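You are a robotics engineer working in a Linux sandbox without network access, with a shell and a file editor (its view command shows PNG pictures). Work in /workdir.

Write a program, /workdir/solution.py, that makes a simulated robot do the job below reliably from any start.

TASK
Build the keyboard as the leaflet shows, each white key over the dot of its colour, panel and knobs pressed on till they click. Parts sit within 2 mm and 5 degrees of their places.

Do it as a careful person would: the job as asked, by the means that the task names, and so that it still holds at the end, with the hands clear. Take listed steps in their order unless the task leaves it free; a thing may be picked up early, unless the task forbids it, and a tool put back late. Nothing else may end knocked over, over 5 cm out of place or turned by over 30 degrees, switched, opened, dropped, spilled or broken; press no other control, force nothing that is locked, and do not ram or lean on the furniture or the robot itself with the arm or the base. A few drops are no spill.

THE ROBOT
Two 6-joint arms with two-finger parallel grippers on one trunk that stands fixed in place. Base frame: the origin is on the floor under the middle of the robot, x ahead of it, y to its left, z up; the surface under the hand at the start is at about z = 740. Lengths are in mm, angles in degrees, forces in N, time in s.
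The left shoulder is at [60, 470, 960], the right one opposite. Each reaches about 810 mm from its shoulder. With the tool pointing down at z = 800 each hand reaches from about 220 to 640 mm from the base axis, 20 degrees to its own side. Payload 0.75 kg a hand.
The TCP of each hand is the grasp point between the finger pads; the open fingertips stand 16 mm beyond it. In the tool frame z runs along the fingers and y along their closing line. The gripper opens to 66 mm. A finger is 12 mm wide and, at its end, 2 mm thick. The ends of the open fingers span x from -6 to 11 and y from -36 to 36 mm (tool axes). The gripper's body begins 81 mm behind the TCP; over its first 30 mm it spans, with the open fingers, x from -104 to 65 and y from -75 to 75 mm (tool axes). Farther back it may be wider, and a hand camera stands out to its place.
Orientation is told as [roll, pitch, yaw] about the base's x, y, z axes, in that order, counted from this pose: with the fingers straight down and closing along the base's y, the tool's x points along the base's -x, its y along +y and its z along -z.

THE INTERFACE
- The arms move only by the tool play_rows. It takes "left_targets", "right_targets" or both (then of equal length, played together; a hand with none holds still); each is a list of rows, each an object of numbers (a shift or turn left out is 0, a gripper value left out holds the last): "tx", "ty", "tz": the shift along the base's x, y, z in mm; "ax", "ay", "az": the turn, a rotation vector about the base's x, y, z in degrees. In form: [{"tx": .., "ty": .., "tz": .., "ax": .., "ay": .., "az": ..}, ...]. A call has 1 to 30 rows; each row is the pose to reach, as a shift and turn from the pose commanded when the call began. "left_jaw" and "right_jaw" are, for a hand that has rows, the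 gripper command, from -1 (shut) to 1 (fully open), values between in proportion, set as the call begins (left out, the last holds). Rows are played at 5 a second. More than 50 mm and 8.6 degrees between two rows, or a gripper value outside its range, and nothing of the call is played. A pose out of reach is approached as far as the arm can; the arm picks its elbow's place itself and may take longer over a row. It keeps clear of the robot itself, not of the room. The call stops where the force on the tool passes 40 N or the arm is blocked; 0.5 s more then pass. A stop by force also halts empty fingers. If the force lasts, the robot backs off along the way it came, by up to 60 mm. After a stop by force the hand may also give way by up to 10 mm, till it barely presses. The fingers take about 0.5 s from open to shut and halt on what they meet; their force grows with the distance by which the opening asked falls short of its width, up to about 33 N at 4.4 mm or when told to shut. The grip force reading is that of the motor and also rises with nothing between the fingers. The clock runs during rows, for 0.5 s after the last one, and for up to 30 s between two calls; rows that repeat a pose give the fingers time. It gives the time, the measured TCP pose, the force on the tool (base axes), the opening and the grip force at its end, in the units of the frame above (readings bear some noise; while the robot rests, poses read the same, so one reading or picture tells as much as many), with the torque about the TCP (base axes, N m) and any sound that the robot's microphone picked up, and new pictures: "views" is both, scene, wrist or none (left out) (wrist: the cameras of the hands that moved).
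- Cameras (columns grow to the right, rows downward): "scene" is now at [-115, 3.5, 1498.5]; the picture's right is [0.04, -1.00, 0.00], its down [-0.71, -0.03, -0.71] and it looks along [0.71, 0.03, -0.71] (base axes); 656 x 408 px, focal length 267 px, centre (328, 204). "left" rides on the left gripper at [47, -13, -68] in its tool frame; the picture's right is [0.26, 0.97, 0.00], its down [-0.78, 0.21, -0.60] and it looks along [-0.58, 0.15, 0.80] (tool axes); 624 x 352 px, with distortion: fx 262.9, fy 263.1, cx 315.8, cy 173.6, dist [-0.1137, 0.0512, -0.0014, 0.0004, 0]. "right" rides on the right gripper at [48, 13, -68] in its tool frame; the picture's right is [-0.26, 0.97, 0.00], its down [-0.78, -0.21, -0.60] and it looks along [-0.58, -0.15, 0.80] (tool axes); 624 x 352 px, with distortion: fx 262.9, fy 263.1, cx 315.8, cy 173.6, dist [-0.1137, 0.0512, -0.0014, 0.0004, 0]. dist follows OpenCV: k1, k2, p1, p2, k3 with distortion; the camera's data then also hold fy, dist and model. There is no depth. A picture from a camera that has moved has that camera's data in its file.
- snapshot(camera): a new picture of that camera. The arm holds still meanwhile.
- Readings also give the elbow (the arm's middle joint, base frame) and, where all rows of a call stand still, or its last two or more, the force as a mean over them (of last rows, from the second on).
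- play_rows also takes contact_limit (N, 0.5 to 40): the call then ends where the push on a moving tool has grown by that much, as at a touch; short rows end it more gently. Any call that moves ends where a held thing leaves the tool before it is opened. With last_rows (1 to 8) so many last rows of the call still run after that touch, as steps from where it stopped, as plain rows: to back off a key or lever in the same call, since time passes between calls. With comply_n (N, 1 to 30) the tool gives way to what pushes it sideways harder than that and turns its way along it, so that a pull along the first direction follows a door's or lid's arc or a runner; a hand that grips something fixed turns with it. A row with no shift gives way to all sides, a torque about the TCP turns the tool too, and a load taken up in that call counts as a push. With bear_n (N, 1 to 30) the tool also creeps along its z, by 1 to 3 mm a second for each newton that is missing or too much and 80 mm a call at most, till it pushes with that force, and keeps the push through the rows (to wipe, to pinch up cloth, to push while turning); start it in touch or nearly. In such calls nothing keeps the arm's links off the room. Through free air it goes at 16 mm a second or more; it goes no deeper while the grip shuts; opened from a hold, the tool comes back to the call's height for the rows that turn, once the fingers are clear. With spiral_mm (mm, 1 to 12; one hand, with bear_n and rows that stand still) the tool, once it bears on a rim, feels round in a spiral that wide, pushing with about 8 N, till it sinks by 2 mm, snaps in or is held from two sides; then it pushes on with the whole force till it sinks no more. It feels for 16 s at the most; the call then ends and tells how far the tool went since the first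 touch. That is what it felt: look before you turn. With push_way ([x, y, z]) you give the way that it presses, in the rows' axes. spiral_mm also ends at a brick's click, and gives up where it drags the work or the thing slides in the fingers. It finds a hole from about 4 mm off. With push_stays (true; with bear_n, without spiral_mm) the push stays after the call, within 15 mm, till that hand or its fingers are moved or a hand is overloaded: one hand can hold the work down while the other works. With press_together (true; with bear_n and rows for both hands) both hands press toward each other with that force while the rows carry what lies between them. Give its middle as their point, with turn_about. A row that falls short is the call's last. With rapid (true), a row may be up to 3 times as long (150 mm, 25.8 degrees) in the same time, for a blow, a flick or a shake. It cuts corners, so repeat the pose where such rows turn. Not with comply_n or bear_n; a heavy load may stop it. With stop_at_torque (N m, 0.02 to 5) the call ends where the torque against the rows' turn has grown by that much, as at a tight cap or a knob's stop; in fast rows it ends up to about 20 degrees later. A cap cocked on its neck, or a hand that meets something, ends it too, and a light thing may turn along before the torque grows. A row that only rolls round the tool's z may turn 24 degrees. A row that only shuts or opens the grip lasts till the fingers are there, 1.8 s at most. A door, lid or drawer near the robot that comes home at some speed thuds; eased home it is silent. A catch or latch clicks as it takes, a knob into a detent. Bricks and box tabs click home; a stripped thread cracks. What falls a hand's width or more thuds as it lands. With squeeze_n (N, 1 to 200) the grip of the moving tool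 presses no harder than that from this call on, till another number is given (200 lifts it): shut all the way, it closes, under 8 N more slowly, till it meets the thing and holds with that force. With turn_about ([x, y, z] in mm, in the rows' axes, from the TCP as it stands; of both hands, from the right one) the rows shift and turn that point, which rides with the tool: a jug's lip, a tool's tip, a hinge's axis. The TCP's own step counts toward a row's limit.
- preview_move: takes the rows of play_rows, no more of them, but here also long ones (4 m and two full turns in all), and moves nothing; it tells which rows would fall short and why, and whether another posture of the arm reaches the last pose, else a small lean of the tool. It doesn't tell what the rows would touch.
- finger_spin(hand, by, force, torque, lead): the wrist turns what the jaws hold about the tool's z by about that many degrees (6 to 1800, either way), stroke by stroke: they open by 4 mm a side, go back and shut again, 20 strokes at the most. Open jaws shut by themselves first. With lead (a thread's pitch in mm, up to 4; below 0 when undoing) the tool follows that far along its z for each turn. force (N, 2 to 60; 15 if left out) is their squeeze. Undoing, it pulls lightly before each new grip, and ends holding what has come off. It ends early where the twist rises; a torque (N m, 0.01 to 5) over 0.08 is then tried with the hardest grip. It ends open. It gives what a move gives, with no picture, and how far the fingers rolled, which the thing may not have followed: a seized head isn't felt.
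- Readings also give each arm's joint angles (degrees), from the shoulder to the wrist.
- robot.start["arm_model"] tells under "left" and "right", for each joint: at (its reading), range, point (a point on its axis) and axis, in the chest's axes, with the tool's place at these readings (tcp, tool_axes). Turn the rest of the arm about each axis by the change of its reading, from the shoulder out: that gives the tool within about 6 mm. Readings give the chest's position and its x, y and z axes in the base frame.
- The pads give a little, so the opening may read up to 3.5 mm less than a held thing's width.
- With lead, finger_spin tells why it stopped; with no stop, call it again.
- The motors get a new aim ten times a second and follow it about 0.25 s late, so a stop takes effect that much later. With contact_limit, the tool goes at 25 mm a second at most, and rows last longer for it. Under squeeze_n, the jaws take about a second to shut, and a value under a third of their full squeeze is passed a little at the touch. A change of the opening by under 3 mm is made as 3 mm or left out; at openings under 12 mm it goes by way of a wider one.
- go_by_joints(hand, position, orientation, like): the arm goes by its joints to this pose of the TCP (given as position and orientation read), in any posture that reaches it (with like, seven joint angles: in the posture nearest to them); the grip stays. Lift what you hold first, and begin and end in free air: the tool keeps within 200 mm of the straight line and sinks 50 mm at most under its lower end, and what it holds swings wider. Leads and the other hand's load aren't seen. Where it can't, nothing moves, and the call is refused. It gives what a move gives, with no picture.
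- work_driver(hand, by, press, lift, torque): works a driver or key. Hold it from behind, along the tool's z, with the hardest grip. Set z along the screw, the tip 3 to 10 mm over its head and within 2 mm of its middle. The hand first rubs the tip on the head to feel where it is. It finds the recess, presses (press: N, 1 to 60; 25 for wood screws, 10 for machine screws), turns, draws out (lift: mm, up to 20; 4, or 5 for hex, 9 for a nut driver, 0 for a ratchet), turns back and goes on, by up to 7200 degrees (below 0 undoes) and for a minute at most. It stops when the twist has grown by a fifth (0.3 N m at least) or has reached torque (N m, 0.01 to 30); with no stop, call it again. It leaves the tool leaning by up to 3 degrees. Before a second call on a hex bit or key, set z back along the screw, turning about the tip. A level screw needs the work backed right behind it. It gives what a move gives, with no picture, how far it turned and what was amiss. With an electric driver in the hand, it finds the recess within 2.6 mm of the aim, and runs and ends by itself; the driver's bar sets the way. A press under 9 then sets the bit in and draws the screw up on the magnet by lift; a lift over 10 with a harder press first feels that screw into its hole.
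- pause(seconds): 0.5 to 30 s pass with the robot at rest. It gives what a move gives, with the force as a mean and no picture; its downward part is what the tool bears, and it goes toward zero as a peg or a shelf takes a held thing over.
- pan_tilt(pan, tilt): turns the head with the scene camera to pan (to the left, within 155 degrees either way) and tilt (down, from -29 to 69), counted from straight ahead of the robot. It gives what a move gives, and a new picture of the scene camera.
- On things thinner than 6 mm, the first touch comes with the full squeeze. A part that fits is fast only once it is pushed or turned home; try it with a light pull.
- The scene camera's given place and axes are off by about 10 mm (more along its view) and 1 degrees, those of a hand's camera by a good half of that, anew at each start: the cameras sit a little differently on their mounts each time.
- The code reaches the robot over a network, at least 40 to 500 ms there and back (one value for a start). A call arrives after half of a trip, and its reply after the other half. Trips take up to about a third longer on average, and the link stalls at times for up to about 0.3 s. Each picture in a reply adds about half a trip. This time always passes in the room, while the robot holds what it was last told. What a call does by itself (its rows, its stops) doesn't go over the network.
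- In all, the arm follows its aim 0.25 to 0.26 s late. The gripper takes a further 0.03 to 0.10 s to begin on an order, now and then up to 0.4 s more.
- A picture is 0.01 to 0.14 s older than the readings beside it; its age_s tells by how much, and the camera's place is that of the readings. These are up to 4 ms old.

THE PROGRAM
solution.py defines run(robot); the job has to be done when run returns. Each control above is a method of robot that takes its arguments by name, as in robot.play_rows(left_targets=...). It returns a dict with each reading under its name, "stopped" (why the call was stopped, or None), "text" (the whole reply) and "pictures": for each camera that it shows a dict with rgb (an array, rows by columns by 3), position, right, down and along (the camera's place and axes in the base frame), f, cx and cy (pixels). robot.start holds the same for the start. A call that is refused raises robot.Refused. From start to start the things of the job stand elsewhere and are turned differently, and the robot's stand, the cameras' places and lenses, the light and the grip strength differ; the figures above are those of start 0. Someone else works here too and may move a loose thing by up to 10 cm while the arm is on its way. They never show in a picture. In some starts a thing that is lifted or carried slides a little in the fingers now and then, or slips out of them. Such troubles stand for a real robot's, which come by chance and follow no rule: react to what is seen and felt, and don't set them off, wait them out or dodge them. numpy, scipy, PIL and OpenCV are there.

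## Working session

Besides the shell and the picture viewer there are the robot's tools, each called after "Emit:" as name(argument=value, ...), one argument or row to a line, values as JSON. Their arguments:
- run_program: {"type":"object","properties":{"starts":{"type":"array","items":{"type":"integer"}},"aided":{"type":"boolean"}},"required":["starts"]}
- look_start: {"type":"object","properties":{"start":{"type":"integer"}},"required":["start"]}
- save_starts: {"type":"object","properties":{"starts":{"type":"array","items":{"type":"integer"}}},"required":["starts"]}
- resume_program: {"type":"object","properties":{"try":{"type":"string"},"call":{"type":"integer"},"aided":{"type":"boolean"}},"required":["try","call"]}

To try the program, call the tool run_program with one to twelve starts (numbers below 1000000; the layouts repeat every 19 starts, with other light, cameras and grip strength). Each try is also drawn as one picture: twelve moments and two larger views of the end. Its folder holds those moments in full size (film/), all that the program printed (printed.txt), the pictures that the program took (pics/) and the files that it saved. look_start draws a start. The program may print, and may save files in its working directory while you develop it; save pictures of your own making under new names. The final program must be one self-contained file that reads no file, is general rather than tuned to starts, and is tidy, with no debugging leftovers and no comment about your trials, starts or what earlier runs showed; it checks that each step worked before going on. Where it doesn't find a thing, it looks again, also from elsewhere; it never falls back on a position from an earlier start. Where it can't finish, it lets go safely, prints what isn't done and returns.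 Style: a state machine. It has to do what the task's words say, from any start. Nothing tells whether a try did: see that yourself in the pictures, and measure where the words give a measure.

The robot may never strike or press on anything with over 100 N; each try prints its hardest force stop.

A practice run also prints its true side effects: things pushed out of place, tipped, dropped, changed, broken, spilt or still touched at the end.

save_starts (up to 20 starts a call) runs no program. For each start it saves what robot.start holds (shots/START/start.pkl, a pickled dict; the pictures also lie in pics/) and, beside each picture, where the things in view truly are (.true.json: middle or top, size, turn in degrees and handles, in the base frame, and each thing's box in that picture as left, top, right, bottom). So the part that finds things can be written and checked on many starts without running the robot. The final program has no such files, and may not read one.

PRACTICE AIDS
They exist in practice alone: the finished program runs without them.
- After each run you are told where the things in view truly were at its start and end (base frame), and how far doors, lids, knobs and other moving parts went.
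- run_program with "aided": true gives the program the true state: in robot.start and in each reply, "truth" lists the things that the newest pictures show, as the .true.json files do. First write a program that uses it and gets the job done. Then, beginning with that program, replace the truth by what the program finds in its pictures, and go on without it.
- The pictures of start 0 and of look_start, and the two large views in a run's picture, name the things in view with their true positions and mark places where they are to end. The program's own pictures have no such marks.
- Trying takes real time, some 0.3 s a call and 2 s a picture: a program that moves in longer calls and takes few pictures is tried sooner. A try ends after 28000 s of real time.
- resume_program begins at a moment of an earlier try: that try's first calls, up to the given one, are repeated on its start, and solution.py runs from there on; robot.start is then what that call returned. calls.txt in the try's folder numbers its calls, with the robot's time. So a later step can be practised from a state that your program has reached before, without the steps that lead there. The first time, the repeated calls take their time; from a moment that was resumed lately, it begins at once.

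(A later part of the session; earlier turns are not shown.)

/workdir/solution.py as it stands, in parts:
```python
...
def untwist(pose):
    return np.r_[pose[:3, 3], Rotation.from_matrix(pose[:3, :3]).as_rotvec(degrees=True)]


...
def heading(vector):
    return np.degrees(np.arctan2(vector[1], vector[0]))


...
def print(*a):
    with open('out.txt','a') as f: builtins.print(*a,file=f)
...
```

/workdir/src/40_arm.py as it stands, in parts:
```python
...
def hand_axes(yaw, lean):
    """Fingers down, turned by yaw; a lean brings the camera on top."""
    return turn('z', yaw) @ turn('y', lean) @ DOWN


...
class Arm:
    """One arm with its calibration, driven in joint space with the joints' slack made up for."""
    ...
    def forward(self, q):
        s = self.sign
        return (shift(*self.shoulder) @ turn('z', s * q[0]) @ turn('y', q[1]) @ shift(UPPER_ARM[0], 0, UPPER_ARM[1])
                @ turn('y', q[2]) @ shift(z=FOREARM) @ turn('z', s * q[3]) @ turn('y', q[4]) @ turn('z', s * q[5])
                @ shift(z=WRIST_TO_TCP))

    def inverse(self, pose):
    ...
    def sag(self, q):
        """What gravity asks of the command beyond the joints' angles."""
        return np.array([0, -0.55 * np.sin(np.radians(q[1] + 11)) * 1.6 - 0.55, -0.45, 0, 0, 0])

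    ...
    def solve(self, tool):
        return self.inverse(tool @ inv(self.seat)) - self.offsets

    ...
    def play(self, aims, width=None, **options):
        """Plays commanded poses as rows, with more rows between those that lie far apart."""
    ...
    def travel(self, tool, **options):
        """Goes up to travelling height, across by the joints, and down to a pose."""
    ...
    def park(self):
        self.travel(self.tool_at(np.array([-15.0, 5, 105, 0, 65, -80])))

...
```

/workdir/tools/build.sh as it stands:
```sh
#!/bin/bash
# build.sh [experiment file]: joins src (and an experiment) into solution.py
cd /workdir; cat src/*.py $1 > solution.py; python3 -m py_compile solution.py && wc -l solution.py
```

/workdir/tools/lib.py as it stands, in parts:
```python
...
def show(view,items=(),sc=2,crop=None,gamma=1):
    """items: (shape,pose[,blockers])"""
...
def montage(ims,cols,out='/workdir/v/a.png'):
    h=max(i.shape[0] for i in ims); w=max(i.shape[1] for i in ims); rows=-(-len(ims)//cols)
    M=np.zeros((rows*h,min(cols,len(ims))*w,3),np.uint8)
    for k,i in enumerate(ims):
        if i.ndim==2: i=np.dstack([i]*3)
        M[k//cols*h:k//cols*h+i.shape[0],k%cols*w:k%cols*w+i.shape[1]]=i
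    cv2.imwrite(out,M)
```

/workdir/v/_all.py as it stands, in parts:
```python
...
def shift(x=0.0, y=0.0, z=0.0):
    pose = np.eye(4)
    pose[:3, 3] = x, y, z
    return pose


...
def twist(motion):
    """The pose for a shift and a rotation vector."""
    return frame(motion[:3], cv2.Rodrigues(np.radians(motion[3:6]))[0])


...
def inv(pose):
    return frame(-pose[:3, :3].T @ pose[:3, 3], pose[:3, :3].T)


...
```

Emit:
run_program(
  starts=[0,13,14,17,18],
  aided=true,
)

```text
start 0: the program ran to its end; ended at 252 s after 81 calls; force stops 0; side effects: none; picture: runs/011_start0/film.png
truly, at the start (base frame, mm): red dot piano key middle [355.0, 170.0, 757.0], turned -93.0 degrees; black piano key middle [487.0, 55.0, 762.0], turned -88.0 degrees; orange dot piano key middle [312.0, -494.0, 755.0], turned 165.0 degrees; black piano key middle [487.0, 98.0, 762.0], turned -92.0 degrees; yellow dot piano key middle [583.0, -58.0, 757.0], turned -178.0 degrees; green dot piano key middle [450.0, -325.0, 757.0], turned 174.0 degrees; black piano key middle [356.0, 261.0, 762.0], turned -55.0 degrees; teal dot piano key middle [470.0, 326.0, 748.0], turned -6.0 degrees; black piano key middle [498.0, 225.0, 762.0], turned -110.0 degrees; blue dot piano key middle [438.0, -526.0, 748.0], turned -85.0 degrees; black piano key middle [338.0, 332.0, 753.0], turned 62.0 degrees; purple dot piano key middle [337.0, 104.0, 757.0], turned -85.0 degrees; pink dot piano key middle [355.0, -280.0, 757.0], turned -89.0 degrees; contact strip middle [580.0, -360.0, 761.0], turned -90.0 degrees; modulation wheel middle [495.0, -430.0, 771.0], turned -90.0 degrees; control panel middle [577.0, 140.0, 761.0], turned -90.0 degrees
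truly, at the end (base frame, mm): red dot piano key middle [355.0, 170.0, 757.0], turned -93.0 degrees; black piano key middle [487.0, 55.0, 762.0], turned -88.0 degrees; orange dot piano key middle [312.0, -494.0, 755.0], turned 165.0 degrees; black piano key middle [487.0, 98.0, 762.0], turned -92.0 degrees; yellow dot piano key middle [583.0, -58.0, 757.0], turned -178.0 degrees; green dot piano key middle [450.0, -325.0, 757.0], turned 174.0 degrees; black piano key middle [356.0, 261.0, 762.0], turned -55.0 degrees; teal dot piano key middle [470.0, 326.0, 748.0], turned -6.0 degrees; black piano key middle [498.0, 225.0, 762.0], turned -110.0 degrees; blue dot piano key middle [438.0, -526.0, 748.0], turned -85.0 degrees; black piano key middle [338.0, 332.0, 753.0], turned 62.0 degrees; purple dot piano key middle [337.0, 104.0, 757.0], turned -85.0 degrees; pink dot piano key middle [355.0, -280.0, 757.0], turned -89.0 degrees; contact strip middle [580.0, -360.0, 761.0], turned -90.0 degrees; modulation wheel middle [495.0, -430.0, 771.0], turned -90.0 degrees; control panel middle [577.0, 140.0, 761.0], turned -90.0 degrees

start 13: the program ran to its end; ended at 258 s after 83 calls; force stops 0; side effects: none; picture: runs/011_start13/film.png
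truly, at the start (base frame, mm): red dot piano key middle [405.0, 120.0, 757.0], turned -93.0 degrees; black piano key middle [340.0, -19.0, 762.0], turned 2.0 degrees; orange dot piano key middle [405.0, -385.0, 757.0], turned -90.0 degrees; black piano key middle [537.0, 48.0, 762.0], turned -92.0 degrees; yellow dot piano key middle [363.0, -164.0, 757.0], turned -22.0 degrees; green dot piano key middle [493.0, -498.0, 757.0], turned 179.0 degrees; black piano key middle [537.0, 91.0, 762.0], turned -91.0 degrees; teal dot piano key middle [396.0, 237.0, 748.0], turned 96.0 degrees; black piano key middle [429.0, 304.0, 753.0], turned 83.0 degrees; blue dot piano key middle [405.0, -440.0, 757.0], turned -90.0 degrees; black piano key middle [506.0, 228.0, 760.0], turned 26.0 degrees; purple dot piano key middle [405.0, 65.0, 757.0], turned -87.0 degrees; pink dot piano key middle [394.0, -552.0, 751.0], turned -89.0 degrees; contact strip middle [630.0, -410.0, 761.0], turned -90.0 degrees; modulation wheel middle [544.0, -480.0, 771.0], turned -90.0 degrees; control panel middle [627.0, 90.0, 761.0], turned -90.0 degrees
truly, at the end (base frame, mm): red dot piano key middle [405.0, 120.0, 757.0], turned -93.0 degrees; black piano key middle [340.0, -19.0, 762.0], turned 2.0 degrees; orange dot piano key middle [405.0, -385.0, 757.0], turned -90.0 degrees; black piano key middle [537.0, 48.0, 762.0], turned -92.0 degrees; yellow dot piano key middle [363.0, -164.0, 757.0], turned -22.0 degrees; green dot piano key middle [493.0, -498.0, 757.0], turned 179.0 degrees; black piano key middle [537.0, 91.0, 762.0], turned -91.0 degrees; teal dot piano key middle [396.0, 237.0, 748.0], turned 96.0 degrees; black piano key middle [429.0, 304.0, 753.0], turned 83.0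 degrees; blue dot piano key middle [405.0, -440.0, 757.0], turned -90.0 degrees; black piano key middle [506.0, 228.0, 760.0], turned 26.0 degrees; purple dot piano key middle [405.0, 65.0, 757.0], turned -87.0 degrees; pink dot piano key middle [394.0, -552.0, 751.0], turned -89.0 degrees; contact strip middle [630.0, -410.0, 761.0], turned -90.0 degrees; modulation wheel middle [544.0, -480.0, 771.0], turned -90.0 degrees; control panel middle [627.0, 90.0, 761.0], turned -90.0 degrees

start 14: the program ran to its end; ended at 248 s after 83 calls; force stops 0; side effects: none; picture: runs/011_start14/film.png
truly, at the start (base frame, mm): red dot piano key middle [423.0, 355.0, 757.0], turned -48.0 degrees; black piano key middle [537.0, 155.0, 762.0], turned -88.0 degrees; orange dot piano key middle [405.0, -235.0, 757.0], turned -90.0 degrees; black piano key middle [537.0, 198.0, 762.0], turned -92.0 degrees; yellow dot piano key middle [336.0, 116.0, 757.0], turned 47.0 degrees; green dot piano key middle [405.0, -345.0, 757.0], turned -89.0 degrees; black piano key middle [537.0, 241.0, 762.0], turned -91.0 degrees; teal dot piano key middle [598.0, 372.0, 752.0], turned 87.0 degrees; black piano key middle [537.0, 284.0, 762.0], turned -88.0 degrees; blue dot piano key middle [386.0, -426.0, 748.0], turned -75.0 degrees; black piano key middle [537.0, 327.0, 762.0], turned -92.0 degrees; purple dot piano key middle [405.0, 215.0, 757.0], turned -87.0 degrees; pink dot piano key middle [405.0, -180.0, 757.0], turned -89.0 degrees; contact strip middle [630.0, -260.0, 761.0], turned -90.0 degrees; modulation wheel middle [545.0, -330.0, 771.0], turned -90.0 degrees; control panel middle [627.0, 240.0, 761.0], turned -90.0 degrees
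truly, at the end (base frame, mm): red dot piano key middle [423.0, 355.0, 757.0], turned -48.0 degrees; black piano key middle [537.0, 155.0, 762.0], turned -88.0 degrees; orange dot piano key middle [405.0, -235.0, 757.0], turned -90.0 degrees; black piano key middle [537.0, 198.0, 762.0], turned -92.0 degrees; yellow dot piano key middle [336.0, 116.0, 757.0], turned 47.0 degrees; green dot piano key middle [405.0, -345.0, 757.0], turned -89.0 degrees; black piano key middle [537.0, 241.0, 762.0], turned -91.0 degrees; teal dot piano key middle [598.0, 372.0, 752.0], turned 87.0 degrees; black piano key middle [537.0, 284.0, 762.0], turned -88.0 degrees; blue dot piano key middle [386.0, -426.0, 748.0], turned -75.0 degrees; black piano key middle [537.0, 327.0, 762.0], turned -92.0 degrees; purple dot piano key middle [405.0, 215.0, 757.0], turned -87.0 degrees; pink dot piano key middle [405.0, -180.0, 757.0], turned -89.0 degrees; contact strip middle [630.0, -260.0, 761.0], turned -90.0 degrees; modulation wheel middle [545.0, -330.0, 771.0], turned -90.0 degrees; control panel middle [627.0, 240.0, 761.0], turned -90.0 degrees

start 17: the program ran to its end; ended at 250 s after 83 calls; force stops 0; side effects: none; picture: runs/011_start17/film.png
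truly, at the start (base frame, mm): red dot piano key middle [447.0, 390.0, 748.0], turned 72.0 degrees; black piano key middle [355.0, 12.0, 762.0], turned -70.0 degrees; orange dot piano key middle [405.0, -285.0, 757.0], turned -90.0 degrees; black piano key middle [537.0, 148.0, 762.0], turned -92.0 degrees; yellow dot piano key middle [405.0, 110.0, 757.0], turned -87.0 degrees; green dot piano key middle [372.0, -445.0, 755.0], turned 121.0 degrees; black piano key middle [537.0, 191.0, 762.0], turned -91.0 degrees; teal dot piano key middle [380.0, 258.0, 757.0], turned 95.0 degrees; black piano key middle [607.0, 329.0, 746.0], turned 99.0 degrees; blue dot piano key middle [503.0, -279.0, 757.0], turned -168.0 degrees; black piano key middle [414.0, 209.0, 762.0], turned 106.0 degrees; purple dot piano key middle [405.0, 165.0, 757.0], turned -87.0 degrees; pink dot piano key middle [678.0, -348.0, 752.0], turned 2.0 degrees; contact strip middle [630.0, -310.0, 761.0], turned -90.0 degrees; modulation wheel middle [544.0, -380.0, 771.0], turned -90.0 degrees; control panel middle [627.0, 190.0, 761.0], turned -90.0 degrees
truly, at the end (base frame, mm): red dot piano key middle [447.0, 390.0, 748.0], turned 72.0 degrees; black piano key middle [355.0, 12.0, 762.0], turned -70.0 degrees; orange dot piano key middle [405.0, -285.0, 757.0], turned -90.0 degrees; black piano key middle [537.0, 148.0, 762.0], turned -92.0 degrees; yellow dot piano key middle [405.0, 110.0, 757.0], turned -87.0 degrees; green dot piano key middle [372.0, -445.0, 755.0], turned 121.0 degrees; black piano key middle [537.0, 191.0, 762.0], turned -91.0 degrees; teal dot piano key middle [380.0, 258.0, 757.0], turned 95.0 degrees; black piano key middle [607.0, 329.0, 746.0], turned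 99.0 degrees; blue dot piano key middle [503.0, -279.0, 757.0], turned -168.0 degrees; black piano key middle [414.0, 209.0, 762.0], turned 106.0 degrees; purple dot piano key middle [422.0, 140.0, 757.0], turned -90.0 degrees; pink dot piano key middle [678.0, -348.0, 752.0], turned 2.0 degrees; contact strip middle [630.0, -310.0, 761.0], turned -90.0 degrees; modulation wheel middle [544.0, -380.0, 771.0], turned -90.0 degrees; control panel middle [627.0, 190.0, 761.0], turned -90.0 degrees

start 18: the program ran to its end; ended at 229 s after 81 calls; force stops 0; side effects: none; picture: runs/011_start18/film.png
truly, at the start (base frame, mm): red dot piano key middle [341.0, 275.0, 757.0], turned 100.0 degrees; black piano key middle [487.0, 155.0, 762.0], turned -88.0 degrees; orange dot piano key middle [412.0, -242.0, 757.0], turned 101.0 degrees; black piano key middle [487.0, 198.0, 762.0], turned -92.0 degrees; yellow dot piano key middle [250.0, 118.0, 751.0], turned 176.0 degrees; green dot piano key middle [355.0, -345.0, 757.0], turned -89.0 degrees; black piano key middle [482.0, 434.0, 753.0], turned -89.0 degrees; teal dot piano key middle [355.0, 325.0, 757.0], turned -93.0 degrees; black piano key middle [535.0, 385.0, 753.0], turned -61.0 degrees; blue dot piano key middle [355.0, -290.0, 757.0], turned -90.0 degrees; black piano key middle [325.0, 387.0, 758.0], turned 48.0 degrees; purple dot piano key middle [355.0, 215.0, 757.0], turned -87.0 degrees; pink dot piano key middle [302.0, -172.0, 757.0], turned -170.0 degrees; contact strip middle [580.0, -260.0, 761.0], turned -90.0 degrees; modulation wheel middle [494.0, -330.0, 771.0], turned -90.0 degrees; control panel middle [577.0, 240.0, 761.0], turned -90.0 degrees
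truly, at the end (base frame, mm): red dot piano key middle [341.0, 275.0, 757.0], turned 100.0 degrees; black piano key middle [487.0, 155.0, 762.0], turned -88.0 degrees; orange dot piano key middle [412.0, -242.0, 757.0], turned 101.0 degrees; black piano key middle [487.0, 198.0, 762.0], turned -92.0 degrees; yellow dot piano key middle [250.0, 118.0, 751.0], turned 176.0 degrees; green dot piano key middle [355.0, -345.0, 757.0], turned -89.0 degrees; black piano key middle [482.0, 434.0, 753.0], turned -89.0 degrees; teal dot piano key middle [355.0, 325.0, 757.0], turned -93.0 degrees; black piano key middle [535.0, 385.0, 753.0], turned -61.0 degrees; blue dot piano key middle [355.0, -290.0, 757.0], turned -90.0 degrees; black piano key middle [325.0, 387.0, 758.0], turned 48.0 degrees; purple dot piano key middle [355.0, 215.0, 757.0], turned -87.0 degrees; pink dot piano key middle [302.0, -172.0, 757.0], turned -170.0 degrees; contact strip middle [580.0, -260.0, 761.0], turned -90.0 degrees; modulation wheel middle [494.0, -330.0, 771.0], turned -90.0 degrees; control panel middle [577.0, 240.0, 761.0], turned -90.0 degrees
```

```bash
cd /workdir
cat runs/011_start13/out.txt; grep -h "err\|BLOCK\|no \|unreach" runs/011_start{0,14,17,18}/out.txt; python3 - <<'E'
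import sys; sys.path.insert(0,'tools')
from lib import *
for s in (0,13,14,17,18):
    L=pickle.load(open(f'runs/011_start{s}/log.pkl','rb')); print(s,L['cal']['case'][:3,3],round(heading(L['cal']['case'][:3,0]),2),[(untwist(v[1]),v[0]) for v in L['cal']['arms'].values()])
E
```

```text
case [ 450.29 -178.59  759.5 ] 0.0
left mount True [ 3.72  1.4  -5.29 -1.21  0.17  0.05]
left -150 45 0.89 641 [-6.41 -1.6  16.67 -2.25  4.51  1.05]
left -90 165 0.88 573 [-0.82 -0.76 -1.25  0.03 -0.36  0.15]
left 0 90 0.81 619 [-1.47 -0.71 -0.15 -0.04  0.33 -0.24]
left -30 180 0.84 794 [-0.13  0.17  0.13 -0.1   0.05 -0.09]
unreach -120
left 150 45 0.85 549 [0.71 0.21 0.08 0.18 0.21 0.2 ]
control err 2.96 [np.float64(2.52), np.float64(2.45), np.float64(4.95)]
black err 3.17 [np.float64(2.43), np.float64(1.44), np.float64(1.31)]
teal err 2.96 [np.float64(2.08), np.float64(1.63), np.float64(0.67)]
right mount True [-2.91 -5.13  5.96 -0.53  0.03 -0.29]
right -150 0 0.72 662 [-25.11  -3.87  -0.05  -0.63   3.86  -0.37]
right -90 0 0.81 518 [-3.31 -0.89 -3.33 -0.06 -0.18  0.01]
right 0 0 0.73 528 [-0.38 -1.09 -0.68  0.1  -0.1  -0.01]
right -30 30 0.77 693 [ 0.68 -0.07 -0.08 -0.13  0.14  0.04]
right -120 0 0.7 397 [-0.55 -0.54  0.17 -0.04  0.14 -0.05]
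right 150 0 0.72 468 [-0.14  0.16  0.09  0.18 -0.17  0.06]
contact err 1.94 [np.float64(1.64), np.float64(1.52), np.float64(2.39)]
modul err 1.63 [np.float64(2.16), np.float64(1.61), np.float64(1.12)]
no knob
green err 1.76 [np.float64(1.39), np.float64(1.16), np.float64(2.72)]
[0.66 0.54 0.65 0.48 0.8  0.41] [ 448.9  -178.54  758.92] [-1.39  0.04 -0.58 -0.06  0.11 -0.01  1.19  0.76 -0.76 -4.92 -1.13  0.14 -0.5   0.05  0.39  0.15  0.66 -0.   -0.22  0.23 -0.6   1.79 -1.98 -3.55 -0.62  0.08 -0.01 -0.22  0.58 -0.04]
control err 1.86 [np.float64(1.05), np.float64(3.2), np.float64(2.42)]
black err 1.28 [np.float64(0.79), np.float64(1.68), np.float64(3.64)]
teal err 4.51 [np.float64(2.86), np.float64(2.15), np.float64(1.3)]
contact err 2.88 [np.float64(1.52), np.float64(1.15), np.float64(1.25)]
modul err 2.04 [np.float64(1.16), np.float64(1.13), np.float64(1.19)]
no knob
green err 1.7 [np.float64(0.87), np.float64(1.09), np.float64(1.46)]
control err 7.1 [np.float64(3.73), np.float64(7.94), np.float64(5.79)]
black err 1.65 [np.float64(4.77), np.float64(2.55), np.float64(4.16)]
yellow err 1.29 [np.float64(1.01), np.float64(0.82), np.float64(2.71)]
contact err 2.91 [np.float64(4.65), np.float64(1.76), np.float64(1.63)]
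modul err 2.34 [np.float64(2.48), np.float64(2.97), np.float64(0.45)]
no knob
blue err 5.24 [np.float64(5.85), np.float64(2.83), np.float64(1.0)]
control err 2.68 [np.float64(1.53), np.float64(1.18), np.float64(1.07)]
black err 2.42 [np.float64(1.09), np.float64(1.04), np.float64(1.09)]
purple err 1.36 [np.float64(2.17), np.float64(3.05), np.float64(0.74)]
contact err 2.27 [np.float64(3.52), np.float64(3.02), np.float64(1.12)]
modul err 3.01 [np.float64(2.01), np.float64(1.29), np.float64(0.87)]
no knob
pink err 1.66 [np.float64(1.55), np.float64(1.99), np.float64(1.38)]
control err 1.89 [np.float64(1.86), np.float64(1.98), np.float64(1.74)]
black err 1.54 [np.float64(1.31), np.float64(1.07), np.float64(2.07)]
purple err 1.08 [np.float64(1.71), np.float64(0.78), np.float64(1.27)]
contact err 5.98 [np.float64(2.33), np.float64(7.41), np.float64(4.63)]
modul err 3.69 [np.float64(2.28), np.float64(1.38), np.float64(0.93)]
no knob
pink err 1.86 [np.float64(1.26), np.float64(2.66), np.float64(2.68)]
0 [ 393.37 -134.03  760.46] -0.35 [(array([-0.56,  0.23, -0.07,  0.21,  0.58,  0.02]), array([ 1.37,  0.14, -0.59, -2.83, -1.16, -1.28])), (array([-0.71,  0.1 ,  0.12, -0.11,  0.65,  0.04]), array([-1.  , -0.27,  0.06,  1.85,  0.12,  2.79]))]
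13 [ 448.9  -178.54  758.92] -0.01 [(array([-0.5 ,  0.05,  0.39,  0.15,  0.66, -0.  ]), array([ 1.19,  0.76, -0.76, -4.92, -1.13,  0.14])), (array([-0.62,  0.08, -0.01, -0.22,  0.58, -0.04]), array([-0.22,  0.23, -0.6 ,  1.79, -1.98, -3.55]))]
14 [445.41 -31.96 758.65] -0.01 [(array([-0.77, -0.03, -0.16,  0.29,  0.54,  0.03]), array([ 1.78,  0.68, -0.61, -4.69, -1.69, -1.94])), (array([-0.63,  0.12, -0.38, -0.14,  0.64,  0.  ]), array([ 0.95,  0.42, -0.58, -2.13, -1.26,  0.2 ]))]
17 [439.37 -81.66 759.83] -0.1 [(array([-0.52,  0.1 ,  0.6 ,  0.11,  0.73,  0.01]), array([-0.41, -0.23,  0.37,  0.63,  0.7 , -0.65])), (array([-0.79,  0.07, -0.02, -0.07,  0.71, -0.04]), array([-1.04, -0.23,  0.18,  2.94,  0.47, -3.82]))]
18 [391.38 -33.1  758.94] -0.05 [(array([-0.58,  0.01, -0.33,  0.31,  0.72,  0.  ]), array([ 1.18,  0.52, -0.66, -2.53, -0.54, -0.14])), (array([-0.64,  0.24, -0.1 , -0.15,  0.64, -0.03]), array([ 0.8 ,  0.35, -0.26, -2.04, -0.44, -2.  ]))]
```

```bash
cd /workdir && python3 - <<'E'
import sys; sys.path.insert(0,'tools')
from lib import *
n=0
for s in (14,):
    L=pickle.load(open(f'runs/011_start{s}/log.pkl','rb')); M=L['moves']
    for a,b in zip(M,M[1:]):
        d=b['path'][-1]-b['before']
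        if np.abs(d).max()<3 and a['side']==b['side']:
            if np.abs(a['path'][-1]-a['before']).max()>3: print('-- q',a['after'],'way',a['way'],'lag',a['aim']-a['after'])
            print('want',d,'cmd',b['aim']-a['aim'],'got',b['after']-b['before'],'lag',b['aim']-b['after'])
E
```

```text
-- q [23.41 56.29 40.86  2.86 80.28 22.14] way [-1  1  1 -1 -1  1] lag [-0.18 -0.36  0.08 -0.05 -0.17  0.25]
want [ 0.01  0.75 -0.16  0.22 -0.11  0.25] cmd [ 0.01  0.75 -1.16  0.42 -0.11  0.25] got [-0.03  0.53 -0.2   0.42 -0.63  0.28] lag [-0.15 -0.13 -0.88 -0.05  0.35  0.22]
want [ 0.04  0.23  0.04 -0.2   0.52 -0.03] cmd [ 0.32  0.23  1.   -0.24  1.08 -0.46] got [-0.01  0.39  0.95 -0.08  0.55 -0.16] lag [ 0.18 -0.29 -0.83 -0.21  0.88 -0.08]
want [ 0.05 -0.16 -0.91 -0.12 -0.03  0.13] cmd [ 0.03 -2.16 -1.14 -0.12 -0.56  0.44] got [ 0.08  0.35 -2.8   0.    0.92  0.02] lag [ 0.14 -2.81  0.83 -0.34 -0.61  0.34]
-- q [29.51 49.71 57.68  5.06 75.34 23.84] way [ 1  1  1 -1 -1 -1] lag [ 0.11 -0.35 -0.16 -0.14  0.18 -0.1 ]
want [-0.17  0.49 -0.81  0.05  0.89 -0.19] cmd [-0.5   0.49 -1.21  0.24  1.78 -0.19] got [-0.29  0.47 -0.25  0.06  1.19 -0.16] lag [-0.09 -0.32 -1.11  0.04  0.77 -0.13]
want [ 0.13  0.02 -0.56 -0.01 -0.3  -0.03] cmd [ 0.33  0.01 -0.56 -0.   -0.9  -0.02] got [ 0.06  0.69 -1.83  0.15  0.3  -0.11] lag [ 0.17 -1.    0.16 -0.11 -0.43 -0.05]
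want [ 0.06 -0.67  1.27 -0.15 -0.61  0.08] cmd [ 0.04 -3.19  2.23 -0.35 -0.45  0.46] got [ 0.03 -1.01  2.3  -0.32 -0.81  0.01] lag [ 0.18 -3.18  0.09 -0.15 -0.07  0.41]
-- q [  49.67   36.04   84.34    9.5    71.6  -154.4 ] way [ 1  1  1  1 -1 -1] lag [-0.01 -0.43  0.27  0.16 -0.31 -0.22]
want [-0.07 -0.19  0.46  0.3  -0.35 -0.63] cmd [-0.28 -2.37  0.46  0.3  -0.35 -0.63] got [-0.01 -0.    0.34  0.21 -0.29 -0.71] lag [-0.29 -2.79  0.39  0.24 -0.38 -0.14]
want [-0.07 -0.18  0.12  0.08 -0.07  0.08] cmd [-0.04 -0.18  0.12  0.05 -0.04  0.5 ] got [-0.01 -0.22  0.33  0.   -0.35  0.35] lag [-0.32 -2.75  0.18  0.29 -0.08  0.01]
want [-0.06  0.04 -0.21  0.08  0.28 -0.27] cmd [-0.03  2.39 -0.61  0.05  1.17 -0.46] got [-0.19 -0.06  0.07  0.01  0.54 -0.07] lag [-0.16 -0.3  -0.51  0.32  0.56 -0.37]
-- q [ 18.    50.78  51.42   3.57  75.23 -20.21] way [-1  1  1  1 -1 -1] lag [ 0.    0.26 -1.53  0.13  0.31 -0.16]
want [ 0.24  0.53 -1.08 -0.13  0.5   0.45] cmd [ 0.54  0.53 -2.08 -0.33  1.06  0.89] got [ 0.45  1.08 -2.59 -0.43  1.04  0.63] lag [ 0.09 -0.28 -1.01  0.23  0.33  0.1 ]
want [-0.21 -0.54  1.51  0.3  -0.54 -0.18] cmd [-0.31 -2.54  1.46  0.29 -0.66 -0.44] got [-0.05 -0.19  0.8   0.1  -0.26 -0.1 ] lag [-0.17 -2.64 -0.36  0.42 -0.07 -0.24]
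want [-0.16 -0.36  0.71  0.2  -0.28 -0.08] cmd [-0.16 -0.36  0.71  0.2  -0.28 -0.05] got [-0.13 -0.04  0.39  0.04 -0.13 -0.15] lag [-0.19 -2.96 -0.04  0.57 -0.22 -0.14]
-- q [16.9  33.57 86.01 -0.71 58.03 28.55] way [ 1  1  1 -1 -1  1] lag [ 0.21 -0.47  0.26 -0.06 -0.68  0.31]
want [ 0.08 -0.63  1.21 -0.06 -1.06  0.2 ] cmd [ 0.05 -2.98  1.21 -0.03 -1.06  0.2 ] got [-0.01 -0.97  1.36  0.06 -1.33  0.05] lag [ 0.27 -2.49  0.11 -0.15 -0.41  0.46]
want [ 0.09  0.34 -0.15 -0.11  0.27  0.15] cmd [ 0.06  2.36 -1.26 -0.11  0.77  0.15] got [ 0.2   0.48 -0.62 -0.23  0.23  0.42] lag [ 0.12 -0.62 -0.53 -0.04  0.13  0.19]
want [-0.11 -0.14  0.47  0.11  0.04 -0.27] cmd [-0.38 -2.02  1.11  0.39  0.02 -0.58] got [-0.08 -0.04  0.21 -0.02  0.41 -0.06] lag [-0.18 -2.59  0.37  0.38 -0.26 -0.33]
-- q [ 27.18   9.11 144.31 -70.59  30.97 -52.84] way [ 1  1  1 -1 -1  1] lag [-0.09 -0.54 -0.38  1.5   0.08 -1.98]
want [-0.21 -0.43 -0.71  1.53  0.43 -1.85] cmd [-0.5  -2.36 -1.61  1.85  0.95 -2.37] got [-0.38 -1.2  -1.23  3.    0.49 -3.64] lag [-0.21 -1.69 -0.76  0.34  0.55 -0.7 ]
want [ 0.17  0.78  0.52 -1.48 -0.06  1.8 ] cmd [ 0.29  1.93  0.91 -0.94 -0.52  1.25] got [-0.1   0.54  0.35 -1.55 -0.12  1.92] lag [ 0.18 -0.3  -0.2   0.95  0.15 -1.38]
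want [ 0.27  0.24  0.17  0.07  0.06 -0.12] cmd [ 0.27  0.24  0.17  0.1   0.49 -0.24] got [ 0.07  0.06  0.19  0.09 -0.08 -0.65] lag [ 0.38 -0.12 -0.21  0.97  0.71 -0.97]
```

```bash
cd /workdir && cat > exp/pre.py <<'E'
import pickle, builtins
np.set_printoptions(linewidth=200,suppress=True,precision=2)
def print(*a):
    with open('out.txt','a') as f: builtins.print(*a,file=f)
E
cat > exp/slack.py <<'E'
def run(robot):
    LOG=[]
    try:
        a=Arm(robot,'right'); b=Arm(robot,'left'); b.park(); rng=np.random.default_rng(1)
        for P in ((450,-100,850),(540,-10,850)):
            g=shift(*P)@hand_axes(180,40); print(a.solve(g)); a.travel(g,rest=3)
            for n in (1,3,8):
                for k in range(10):
                    q=a.solve(g@twist(rng.normal(size=6)*[1.5,1.5,1.5,.4,.4,.4])); way=np.sign(q-a.joints)
                    c0=a.inverse(a.aim); c1=q+a.sag(q)+np.where(way>0,a.lag[1],a.lag[-1]); q0=a.joints
                    a.play([a.forward(c0+(c1-c0)*(j+1)/n) for j in range(n)]+[a.forward(c1)])
                    q1=a.joints; r=a.reply
                    a.play([a.aim]*3)
                    LOG.append(dict(P=P,n=n,c0=c0,c1=c1,q0=q0,q1=q1,q2=a.joints,want=q,f=a.reply['right_contact_force']))
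    finally: pickle.dump(LOG,open('log.pkl','wb'))
E
tools/build.sh "exp/pre.py exp/slack.py"
```

```text
671 solution.py
```

Emit:
run_program(
  starts=[0],
  aided=true,
)

```text
start 0: the program ran to its end; ended at 209 s after 124 calls; force stops 0; side effects: none; picture: runs/012_start0/film.png
truly, at the start (base frame, mm): red dot piano key middle [355.0, 170.0, 757.0], turned -93.0 degrees; black piano key middle [487.0, 55.0, 762.0], turned -88.0 degrees; orange dot piano key middle [312.0, -494.0, 755.0], turned 165.0 degrees; black piano key middle [487.0, 98.0, 762.0], turned -92.0 degrees; yellow dot piano key middle [583.0, -58.0, 757.0], turned -178.0 degrees; green dot piano key middle [450.0, -325.0, 757.0], turned 174.0 degrees; black piano key middle [356.0, 261.0, 762.0], turned -55.0 degrees; teal dot piano key middle [470.0, 326.0, 748.0], turned -6.0 degrees; black piano key middle [498.0, 225.0, 762.0], turned -110.0 degrees; blue dot piano key middle [438.0, -526.0, 748.0], turned -85.0 degrees; black piano key middle [338.0, 332.0, 753.0], turned 62.0 degrees; purple dot piano key middle [337.0, 104.0, 757.0], turned -85.0 degrees; pink dot piano key middle [355.0, -280.0, 757.0], turned -89.0 degrees; contact strip middle [580.0, -360.0, 761.0], turned -90.0 degrees; modulation wheel middle [495.0, -430.0, 771.0], turned -90.0 degrees; control panel middle [577.0, 140.0, 761.0], turned -90.0 degrees
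truly, at the end (base frame, mm): red dot piano key middle [355.0, 170.0, 757.0], turned -93.0 degrees; black piano key middle [487.0, 55.0, 762.0], turned -88.0 degrees; orange dot piano key middle [312.0, -494.0, 755.0], turned 165.0 degrees; black piano key middle [487.0, 98.0, 762.0], turned -92.0 degrees; yellow dot piano key middle [583.0, -58.0, 757.0], turned -178.0 degrees; green dot piano key middle [450.0, -325.0, 757.0], turned 174.0 degrees; black piano key middle [356.0, 261.0, 762.0], turned -55.0 degrees; teal dot piano key middle [470.0, 326.0, 748.0], turned -6.0 degrees; black piano key middle [498.0, 225.0, 762.0], turned -110.0 degrees; black piano key middle [338.0, 332.0, 753.0], turned 62.0 degrees; purple dot piano key middle [337.0, 104.0, 757.0], turned -85.0 degrees; pink dot piano key middle [355.0, -280.0, 757.0], turned -89.0 degrees; contact strip middle [580.0, -360.0, 761.0], turned -90.0 degrees; control panel middle [577.0, 140.0, 761.0], turned -90.0 degrees; ribbed knob middle [530.0, -304.0, 757.0], turned 107.0 degrees; ribbed knob middle [382.0, -450.0, 757.0], turned 10.0 degrees
```

```bash
cd /workdir; cat runs/012_start0/out.txt; python3 - <<'E'
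import sys; sys.path.insert(0,'tools')
from lib import *
L=pickle.load(open('runs/012_start0/log.pkl','rb'))
for P in ((450,-100,850),(540,-10,850)):
  for n in (1,3,8):
    l=[r for r in L if r['P']==P and r['n']==n]
    print(P,n,'rms miss',np.array([r['q1']-r['want'] for r in l]).std(0),'later',np.array([r['q2']-r['want'] for r in l]).std(0),'drift',np.array([r['q2']-r['q1'] for r in l]).std(0))
for r in [r for r in L if r['P'][0]==540 and r['n']!=3]: print(r['n'],'want',r['want']-r['q0'],'miss',r['q1']-r['want'],'drift',r['q2']-r['q1'])
E
```

```text
[ 54.74  32.46  93.92 -52.92  41.13 -87.8 ]
[  52.6    57.98   44.57  -37.61   56.8  -112.07]
(450, -100, 850) 1 rms miss [0.09 0.16 0.18 0.28 0.2  0.31] later [0.1  0.13 0.19 0.25 0.22 0.3 ] drift [0.02 0.04 0.08 0.08 0.03 0.09]
(450, -100, 850) 3 rms miss [0.07 0.21 0.22 0.26 0.18 0.33] later [0.08 0.21 0.27 0.22 0.21 0.28] drift [0.02 0.04 0.11 0.09 0.08 0.08]
(450, -100, 850) 8 rms miss [0.08 0.2  0.3  0.17 0.25 0.2 ] later [0.08 0.18 0.29 0.19 0.26 0.22] drift [0.02 0.04 0.07 0.06 0.08 0.07]
(540, -10, 850) 1 rms miss [0.07 0.32 0.38 0.23 0.23 0.34] later [0.07 0.31 0.39 0.24 0.22 0.34] drift [0.01 0.04 0.07 0.03 0.04 0.05]
(540, -10, 850) 3 rms miss [0.06 0.43 0.26 0.15 0.18 0.21] later [0.07 0.4  0.22 0.14 0.18 0.2 ] drift [0.03 0.05 0.1  0.05 0.06 0.05]
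(540, -10, 850) 8 rms miss [0.04 0.38 0.52 0.12 0.3  0.18] later [0.06 0.37 0.52 0.14 0.29 0.18] drift [0.02 0.05 0.08 0.07 0.05 0.07]
1 want [-0.2  -0.94  1.8   0.07 -2.25  0.02] miss [-0.05  0.4   0.78 -0.06 -0.65  0.59] drift [-0.01 -0.05  0.04  0.01  0.01 -0.01]
1 want [ 0.34  0.44 -2.53  0.47  2.74 -0.1 ] miss [-0.18  0.22 -0.4   0.62 -0.14 -0.44] drift [ 0.03  0.01 -0.01  0.02 -0.04 -0.07]
1 want [ 0.4   2.13 -3.93 -0.95  2.33 -0.58] miss [-0.04  0.12 -0.14  0.43 -0.22  0.05] drift [ 0.    0.07 -0.17  0.04  0.09 -0.07]
1 want [-0.69 -1.51  3.02  0.83 -2.42 -0.44] miss [-0.12  0.93 -0.25  0.28 -0.14  0.02] drift [-0.01 -0.04  0.05  0.   -0.01 -0.  ]
1 want [ 0.4  -2.31  2.57 -0.81 -0.4   0.69] miss [-0.09  0.74  0.12  0.24 -0.53  0.19] drift [ 0.02 -0.04  0.01  0.    0.03  0.  ]
1 want [ 0.22  0.78 -2.91 -0.59  2.39 -0.9 ] miss [-0.09 -0.13  0.05  0.49 -0.21 -0.29] drift [-0.   -0.03  0.01  0.05 -0.08 -0.04]
1 want [ 0.08 -0.41  1.18 -0.62 -0.46  1.48] miss [ 0.01  0.36 -0.61  0.13  0.08  0.05] drift [ 0.02 -0.05  0.08 -0.02 -0.01  0.03]
1 want [-0.05 -0.05 -0.25  0.42  0.7  -0.75] miss [-0.11  0.17 -0.52  0.45  0.15 -0.41] drift [ 0.   -0.06  0.01 -0.07 -0.03  0.09]
1 want [ 0.16 -0.18  1.2  -0.84 -1.05 -0.11] miss [-0.19  0.04  0.09  0.63 -0.34 -0.31] drift [ 0.01 -0.02  0.04 -0.01 -0.01  0.02]
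1 want [ 0.02 -0.75  0.57 -0.36  0.19  0.37] miss [ 0.05  0.69 -0.04 -0.01 -0.2   0.44] drift [ 0.01 -0.08  0.12 -0.02 -0.03  0.04]
8 want [ 0.16  0.49 -1.37  0.3   1.49 -0.99] miss [-0.04  0.06 -0.22  0.27 -0.16 -0.3 ] drift [ 0.04  0.09 -0.15 -0.13  0.09  0.14]
8 want [-0.43 -0.2   0.2   0.56 -0.56  0.01] miss [-0.07  0.17 -0.07  0.6  -0.14 -0.06] drift [ 0.01 -0.04  0.06 -0.12 -0.05  0.09]
8 want [ 0.37  0.23 -0.66 -0.16  1.18 -0.71] miss [-0.03  0.39 -0.93  0.45  0.29 -0.21] drift [ 0.03  0.06 -0.09 -0.11  0.01  0.06]
8 want [-0.04 -1.29  3.02 -1.1  -1.12  0.98] miss [-0.09  1.26 -1.51  0.58  0.63 -0.29] drift [-0.01 -0.03 -0.    0.02  0.02 -0.03]
8 want [ 0.25 -0.5  -0.33 -0.29  0.09  0.23] miss [ 0.01  0.41 -0.85  0.25  0.41  0.12] drift [ 0.01 -0.01 -0.09 -0.03 -0.04 -0.02]
8 want [-0.15  0.05  0.31 -0.82 -0.06 -0.35] miss [-0.07  0.17  0.42  0.32 -0.43 -0.21] drift [-0.02  0.04 -0.08  0.02  0.02 -0.04]
8 want [-0.07 -2.05  2.48  0.37 -0.8   0.51] miss [-0.01  0.96 -0.39  0.41 -0.01  0.2 ] drift [-0.01 -0.07  0.09 -0.   -0.02 -0.  ]
8 want [ 0.26  0.04 -0.41 -1.02 -0.31 -0.13] miss [-0.03  0.26 -0.8   0.51 -0.09 -0.26] drift [ 0.03 -0.01  0.07 -0.14 -0.07  0.13]
8 want [ 0.08 -0.    0.19 -1.02  1.18  0.88] miss [-0.    0.05 -0.16  0.52 -0.02 -0.35] drift [-0.01 -0.05  0.04  0.01  0.   -0.01]
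8 want [-0.15  0.77 -1.54  0.09  0.43 -0.91] miss [-0.13  0.17 -0.54  0.5   0.15 -0.29] drift [-0.03 -0.04  0.04  0.05 -0.11 -0.05]
```

```bash
cd /workdir && python3 - <<'E'
import sys; sys.path.insert(0,'tools')
from lib import *
L=pickle.load(open('runs/012_start0/log.pkl','rb'))
class R: start=pickle.load(open('shots/0/start.pkl','rb'))
a=Arm(R,'right')
for P in ((450,-100,850),(540,-10,850)):
    l=[r for r in L if r['P']==P]
    e=np.array([r['c1']-r['q2'] for r in l]); d=np.sign([r['c1']-r['c0'] for r in l]); w=np.sign([r['want']-r['q0'] for r in l]); mv=np.array([r['q2']-r['q0'] for r in l])
    up=np.array([np.median(e[w[:,j]>0,j]) for j in range(6)]); dn=np.array([np.median(e[w[:,j]<0,j]) for j in range(6)])
    print('up',up,'dn',dn,'band',up-dn)
    res=e-np.where(w>0,up,dn)
    C=np.array([np.r_[a.forward(r['q2']+x)[:3,3]-a.forward(r['q2'])[:3,3],untwist(a.forward(r['q2']+x)@inv(a.forward(r['q2'])))[3:]] for r,x in zip(l,res)])
    print('res',res.std(0),'cart',C.std(0),'autocorr',[round(np.corrcoef(res[1:,j],res[:-1,j])[0,1],2) for j in range(6)])
    print(np.corrcoef(res.T))
    if P[0]==540:
        for i in range(30): print(l[i]['n'],w[i].astype(int),'mv',mv[i],'res',res[i],'cart',C[i])
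E
```

```text
up [ 0.07 -0.23 -0.33  0.45  0.37 -0.23] dn [-0.1  -2.37 -1.03  0.04 -0.05 -0.63] band [0.16 2.14 0.69 0.41 0.42 0.4 ]
res [0.06 0.17 0.22 0.23 0.22 0.28] cart [0.54 0.78 1.27 0.17 0.13 0.18] autocorr [np.float64(0.32), np.float64(-0.17), np.float64(0.1), np.float64(0.18), np.float64(0.11), np.float64(-0.16)]
[[ 1.    0.18 -0.29 -0.25  0.55  0.32]
 [ 0.18  1.   -0.5  -0.17  0.24  0.18]
 [-0.29 -0.5   1.   -0.37 -0.6   0.29]
 [-0.25 -0.17 -0.37  1.    0.06 -0.8 ]
 [ 0.55  0.24 -0.6   0.06  1.    0.04]
 [ 0.32  0.18  0.29 -0.8   0.04  1.  ]]
up [ 0.13 -0.14 -0.83  0.13  0.73 -0.35] dn [-0.08 -2.39 -1.64 -0.02  0.24 -0.48] band [0.21 2.25 0.82 0.15 0.49 0.13]
res [0.07 0.33 0.43 0.19 0.26 0.22] cart [0.66 0.64 3.09 0.22 0.18 0.13] autocorr [np.float64(0.02), np.float64(-0.09), np.float64(0.32), np.float64(-0.38), np.float64(0.39), np.float64(-0.12)]
[[ 1.    0.27 -0.21 -0.58  0.37  0.27]
 [ 0.27  1.   -0.54 -0.1   0.44  0.03]
 [-0.21 -0.54  1.   -0.22 -0.93  0.47]
 [-0.58 -0.1  -0.22  1.    0.17 -0.69]
 [ 0.37  0.44 -0.93  0.17  1.   -0.47]
 [ 0.27  0.03  0.47 -0.69 -0.47  1.  ]]
1 [-1 -1  1  1 -1  1] mv [-0.25 -0.59  2.63  0.01 -2.89  0.6 ] res [-0.05  0.1  -1.1   0.47  0.49 -0.55] cart [ 1.51  1.79  4.75  0.36 -0.08 -0.04]
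1 [ 1  1 -1  1  1 -1] mv [ 0.19  0.67 -2.95  1.11  2.56 -0.62] res [ 0.14 -0.03 -0.04 -0.23  0.1   0.24] cart [-0.62  0.76  0.89 -0.   -0.18 -0.05]
1 [ 1  1 -1 -1  1 -1] mv [ 0.36  2.31 -4.24 -0.48  2.2  -0.6 ] res [ 0.03  0.   -0.15 -0.11  0.05 -0.26] cart [ 0.29  0.36  1.13 -0.15 -0.16  0.21]
1 [-1 -1  1  1 -1 -1] mv [-0.82 -0.62  2.82  1.11 -2.57 -0.42] res [ 0.03 -0.44 -0.07  0.13  0.   -0.3 ] cart [ 0.22  1.33  5.33  0.3  -0.22  0.23]
1 [ 1 -1  1 -1 -1  1] mv [ 0.33 -1.61  2.7  -0.57 -0.9   0.88] res [ 0.06 -0.25 -0.41  0.11  0.35 -0.16] cart [ 0.25  1.15  5.03  0.24 -0.19 -0.05]
1 [ 1  1 -1 -1  1 -1] mv [ 0.13  0.62 -2.84 -0.05  2.09 -1.22] res [ 0.08  0.36 -0.53 -0.18  0.22  0.05] cart [ 0.32  0.79 -0.54 -0.09 -0.16 -0.05]
1 [ 1 -1  1 -1 -1  1] mv [ 0.11 -0.1   0.65 -0.5  -0.39  1.56] res [-0.04  0.14  0.26  0.24 -0.22 -0.05] cart [-0.69 -0.39 -3.49 -0.05  0.35  0.07]
1 [-1 -1 -1  1  1 -1] mv [-0.16  0.06 -0.76  0.79  0.82 -1.06] res [ 0.01  0.34  0.05  0.04 -0.2   0.03] cart [-0.45  0.08 -4.15 -0.13  0.19  0.09]
1 [ 1 -1  1 -1 -1 -1] mv [-0.02 -0.16  1.33 -0.22 -1.4  -0.39] res [ 0.16  0.42 -0.41 -0.26  0.2   0.01] cart [-0.54  1.02 -1.95 -0.31 -0.12  0.1 ]
1 [ 1 -1  1 -1  1  1] mv [ 0.09 -0.14  0.65 -0.39 -0.03  0.85] res [-0.07 -0.16 -0.36  0.39  0.15 -0.45] cart [0.69 0.7  3.4  0.26 0.03 0.1 ]
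3 [ 1  1 -1 -1  1  1] mv [ 0.13  0.43 -1.52 -1.11  0.87  0.77] res [ 0.15  0.23 -0.29 -0.06  0.13  0.02] cart [-0.82  1.27 -0.76 -0.07 -0.04  0.07]
3 [-1 -1  1  1 -1 -1] mv [-0.3  -0.3   1.94  1.26 -1.28 -0.56] res [ 0.14 -0.33 -0.03 -0.28  0.1   0.23] cart [-0.19  1.2   4.36  0.2  -0.4  -0.03]
3 [ 1  1 -1  1  1 -1] mv [ 0.06  0.85 -3.26  0.5   1.54 -0.89] res [ 0.07  0.06 -0.11  0.    0.27 -0.16] cart [-0.7  -0.   -0.21 -0.25  0.07  0.04]
3 [-1 -1  1  1 -1 -1] mv [-0.08 -0.01  0.75  0.5  -0.1  -0.89] res [-0.04 -0.56  0.54 -0.   -0.29  0.1 ] cart [ 0.1  -0.2   3.2   0.28 -0.13  0.04]
3 [ 1 -1  1 -1 -1  1] mv [ 0.41 -0.07  0.02 -1.42 -0.17  1.22] res [-0.02 -0.01  0.31 -0.14 -0.29  0.46] cart [ 0.   -0.26 -1.43  0.18 -0.03 -0.17]
3 [-1 -1  1  1 -1  1] mv [-0.35 -1.55  3.56  0.42 -2.25  0.66] res [-0.06 -0.76  0.63  0.23 -0.39  0.02] cart [-0.25  0.25  4.61  0.53 -0.05  0.1 ]
3 [ 1 -1 -1 -1  1  1] mv [ 0.19 -0.07 -1.8  -0.7   1.29  0.13] res [0.03 0.49 0.05 0.1  0.   0.08] cart [-1.12 -0.5  -6.09 -0.32  0.4  -0.05]
3 [-1  1  1 -1 -1 -1] mv [-0.18  0.38  0.29  0.22 -0.19 -0.3 ] res [ 0.08 -0.12  0.2   0.04  0.04  0.  ] cart [-1.06  0.14 -0.01 -0.07  0.09  0.05]
3 [ 1 -1  1 -1 -1  1] mv [ 0.27  0.05  0.42 -0.03 -0.18  1.01] res [ 0.    0.    0.15  0.04 -0.14  0.13] cart [-0.31  0.04 -0.92  0.09  0.07 -0.03]
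3 [-1 -1  1 -1 -1  1] mv [-0.11 -0.12  0.1  -0.57 -0.14  0.22] res [ 0.    0.08  0.15 -0.2  -0.18 -0.05] cart [ 0.14 -0.23 -1.37 -0.21 -0.08  0.19]
8 [ 1  1 -1  1  1 -1] mv [ 0.16  0.63 -1.73  0.45  1.42 -1.15] res [-0.01  0.05 -0.09  0.26 -0.01 -0.12] cart [-0.28  0.41 -0.44  0.12  0.17  0.03]
8 [-1 -1  1  1 -1  1] mv [-0.49 -0.06  0.19  1.04 -0.75  0.05] res [-0.04  0.32 -0.27 -0.07  0.04  0.  ] cart [ 0.69 -0.26 -1.81 -0.11 -0.01 -0.05]
8 [ 1  1 -1 -1  1 -1] mv [ 0.36  0.67 -1.67  0.19  1.48 -0.86] res [-0.01 -0.25  0.56  0.01 -0.37 -0.13] cart [-0.5  -0.16 -0.39 -0.05  0.05  0.3 ]
8 [-1 -1  1 -1 -1  1] mv [-0.14 -0.06  1.5  -0.5  -0.47  0.66] res [ 0.   -0.78  1.24 -0.24 -0.8   0.36] cart [-0.67 -0.21  2.02  0.29 -0.21  0.25]
8 [ 1 -1 -1 -1  1  1] mv [ 0.27 -0.09 -1.27 -0.08  0.46  0.33] res [-0.04  0.05  0.48  0.14 -0.45 -0.07] cart [-0.66 -0.2  -3.47 -0.06  0.25  0.25]
8 [-1  1  1 -1 -1 -1] mv [-0.24  0.26  0.65 -0.48 -0.46 -0.61] res [-0.02 -0.02 -0.62  0.01  0.25 -0.02] cart [ 1.29  0.94  4.03  0.33 -0.28 -0.16]
8 [-1 -1  1  1 -1  1] mv [-0.1  -1.17  2.18  0.78 -0.83  0.71] res [-0.08 -0.43  0.03 -0.   -0.13 -0.16] cart [ 1.19  0.36  4.81  0.3  -0.29  0.13]
8 [ 1  1 -1 -1 -1 -1] mv [ 0.26  0.29 -1.15 -0.65 -0.46 -0.27] res [-0.01 -0.05  0.28 -0.01  0.01 -0.14] cart [-0.45 -0.91 -1.17 -0.28  0.13  0.09]
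8 [ 1 -1  1 -1  1  1] mv [ 0.07 -0.    0.07 -0.49  1.16  0.51] res [-0.01  0.45 -0.16 -0.17 -0.06  0.4 ] cart [ 0.32 -0.26 -3.74 -0.03  0.01 -0.24]
8 [-1  1 -1  1  1 -1] mv [-0.31  0.9  -2.04  0.65  0.47 -1.25] res [ 0.06  0.06  0.04 -0.15 -0.12  0.06] cart [-0.24  0.54 -0.59 -0.04 -0.1   0.12]
```

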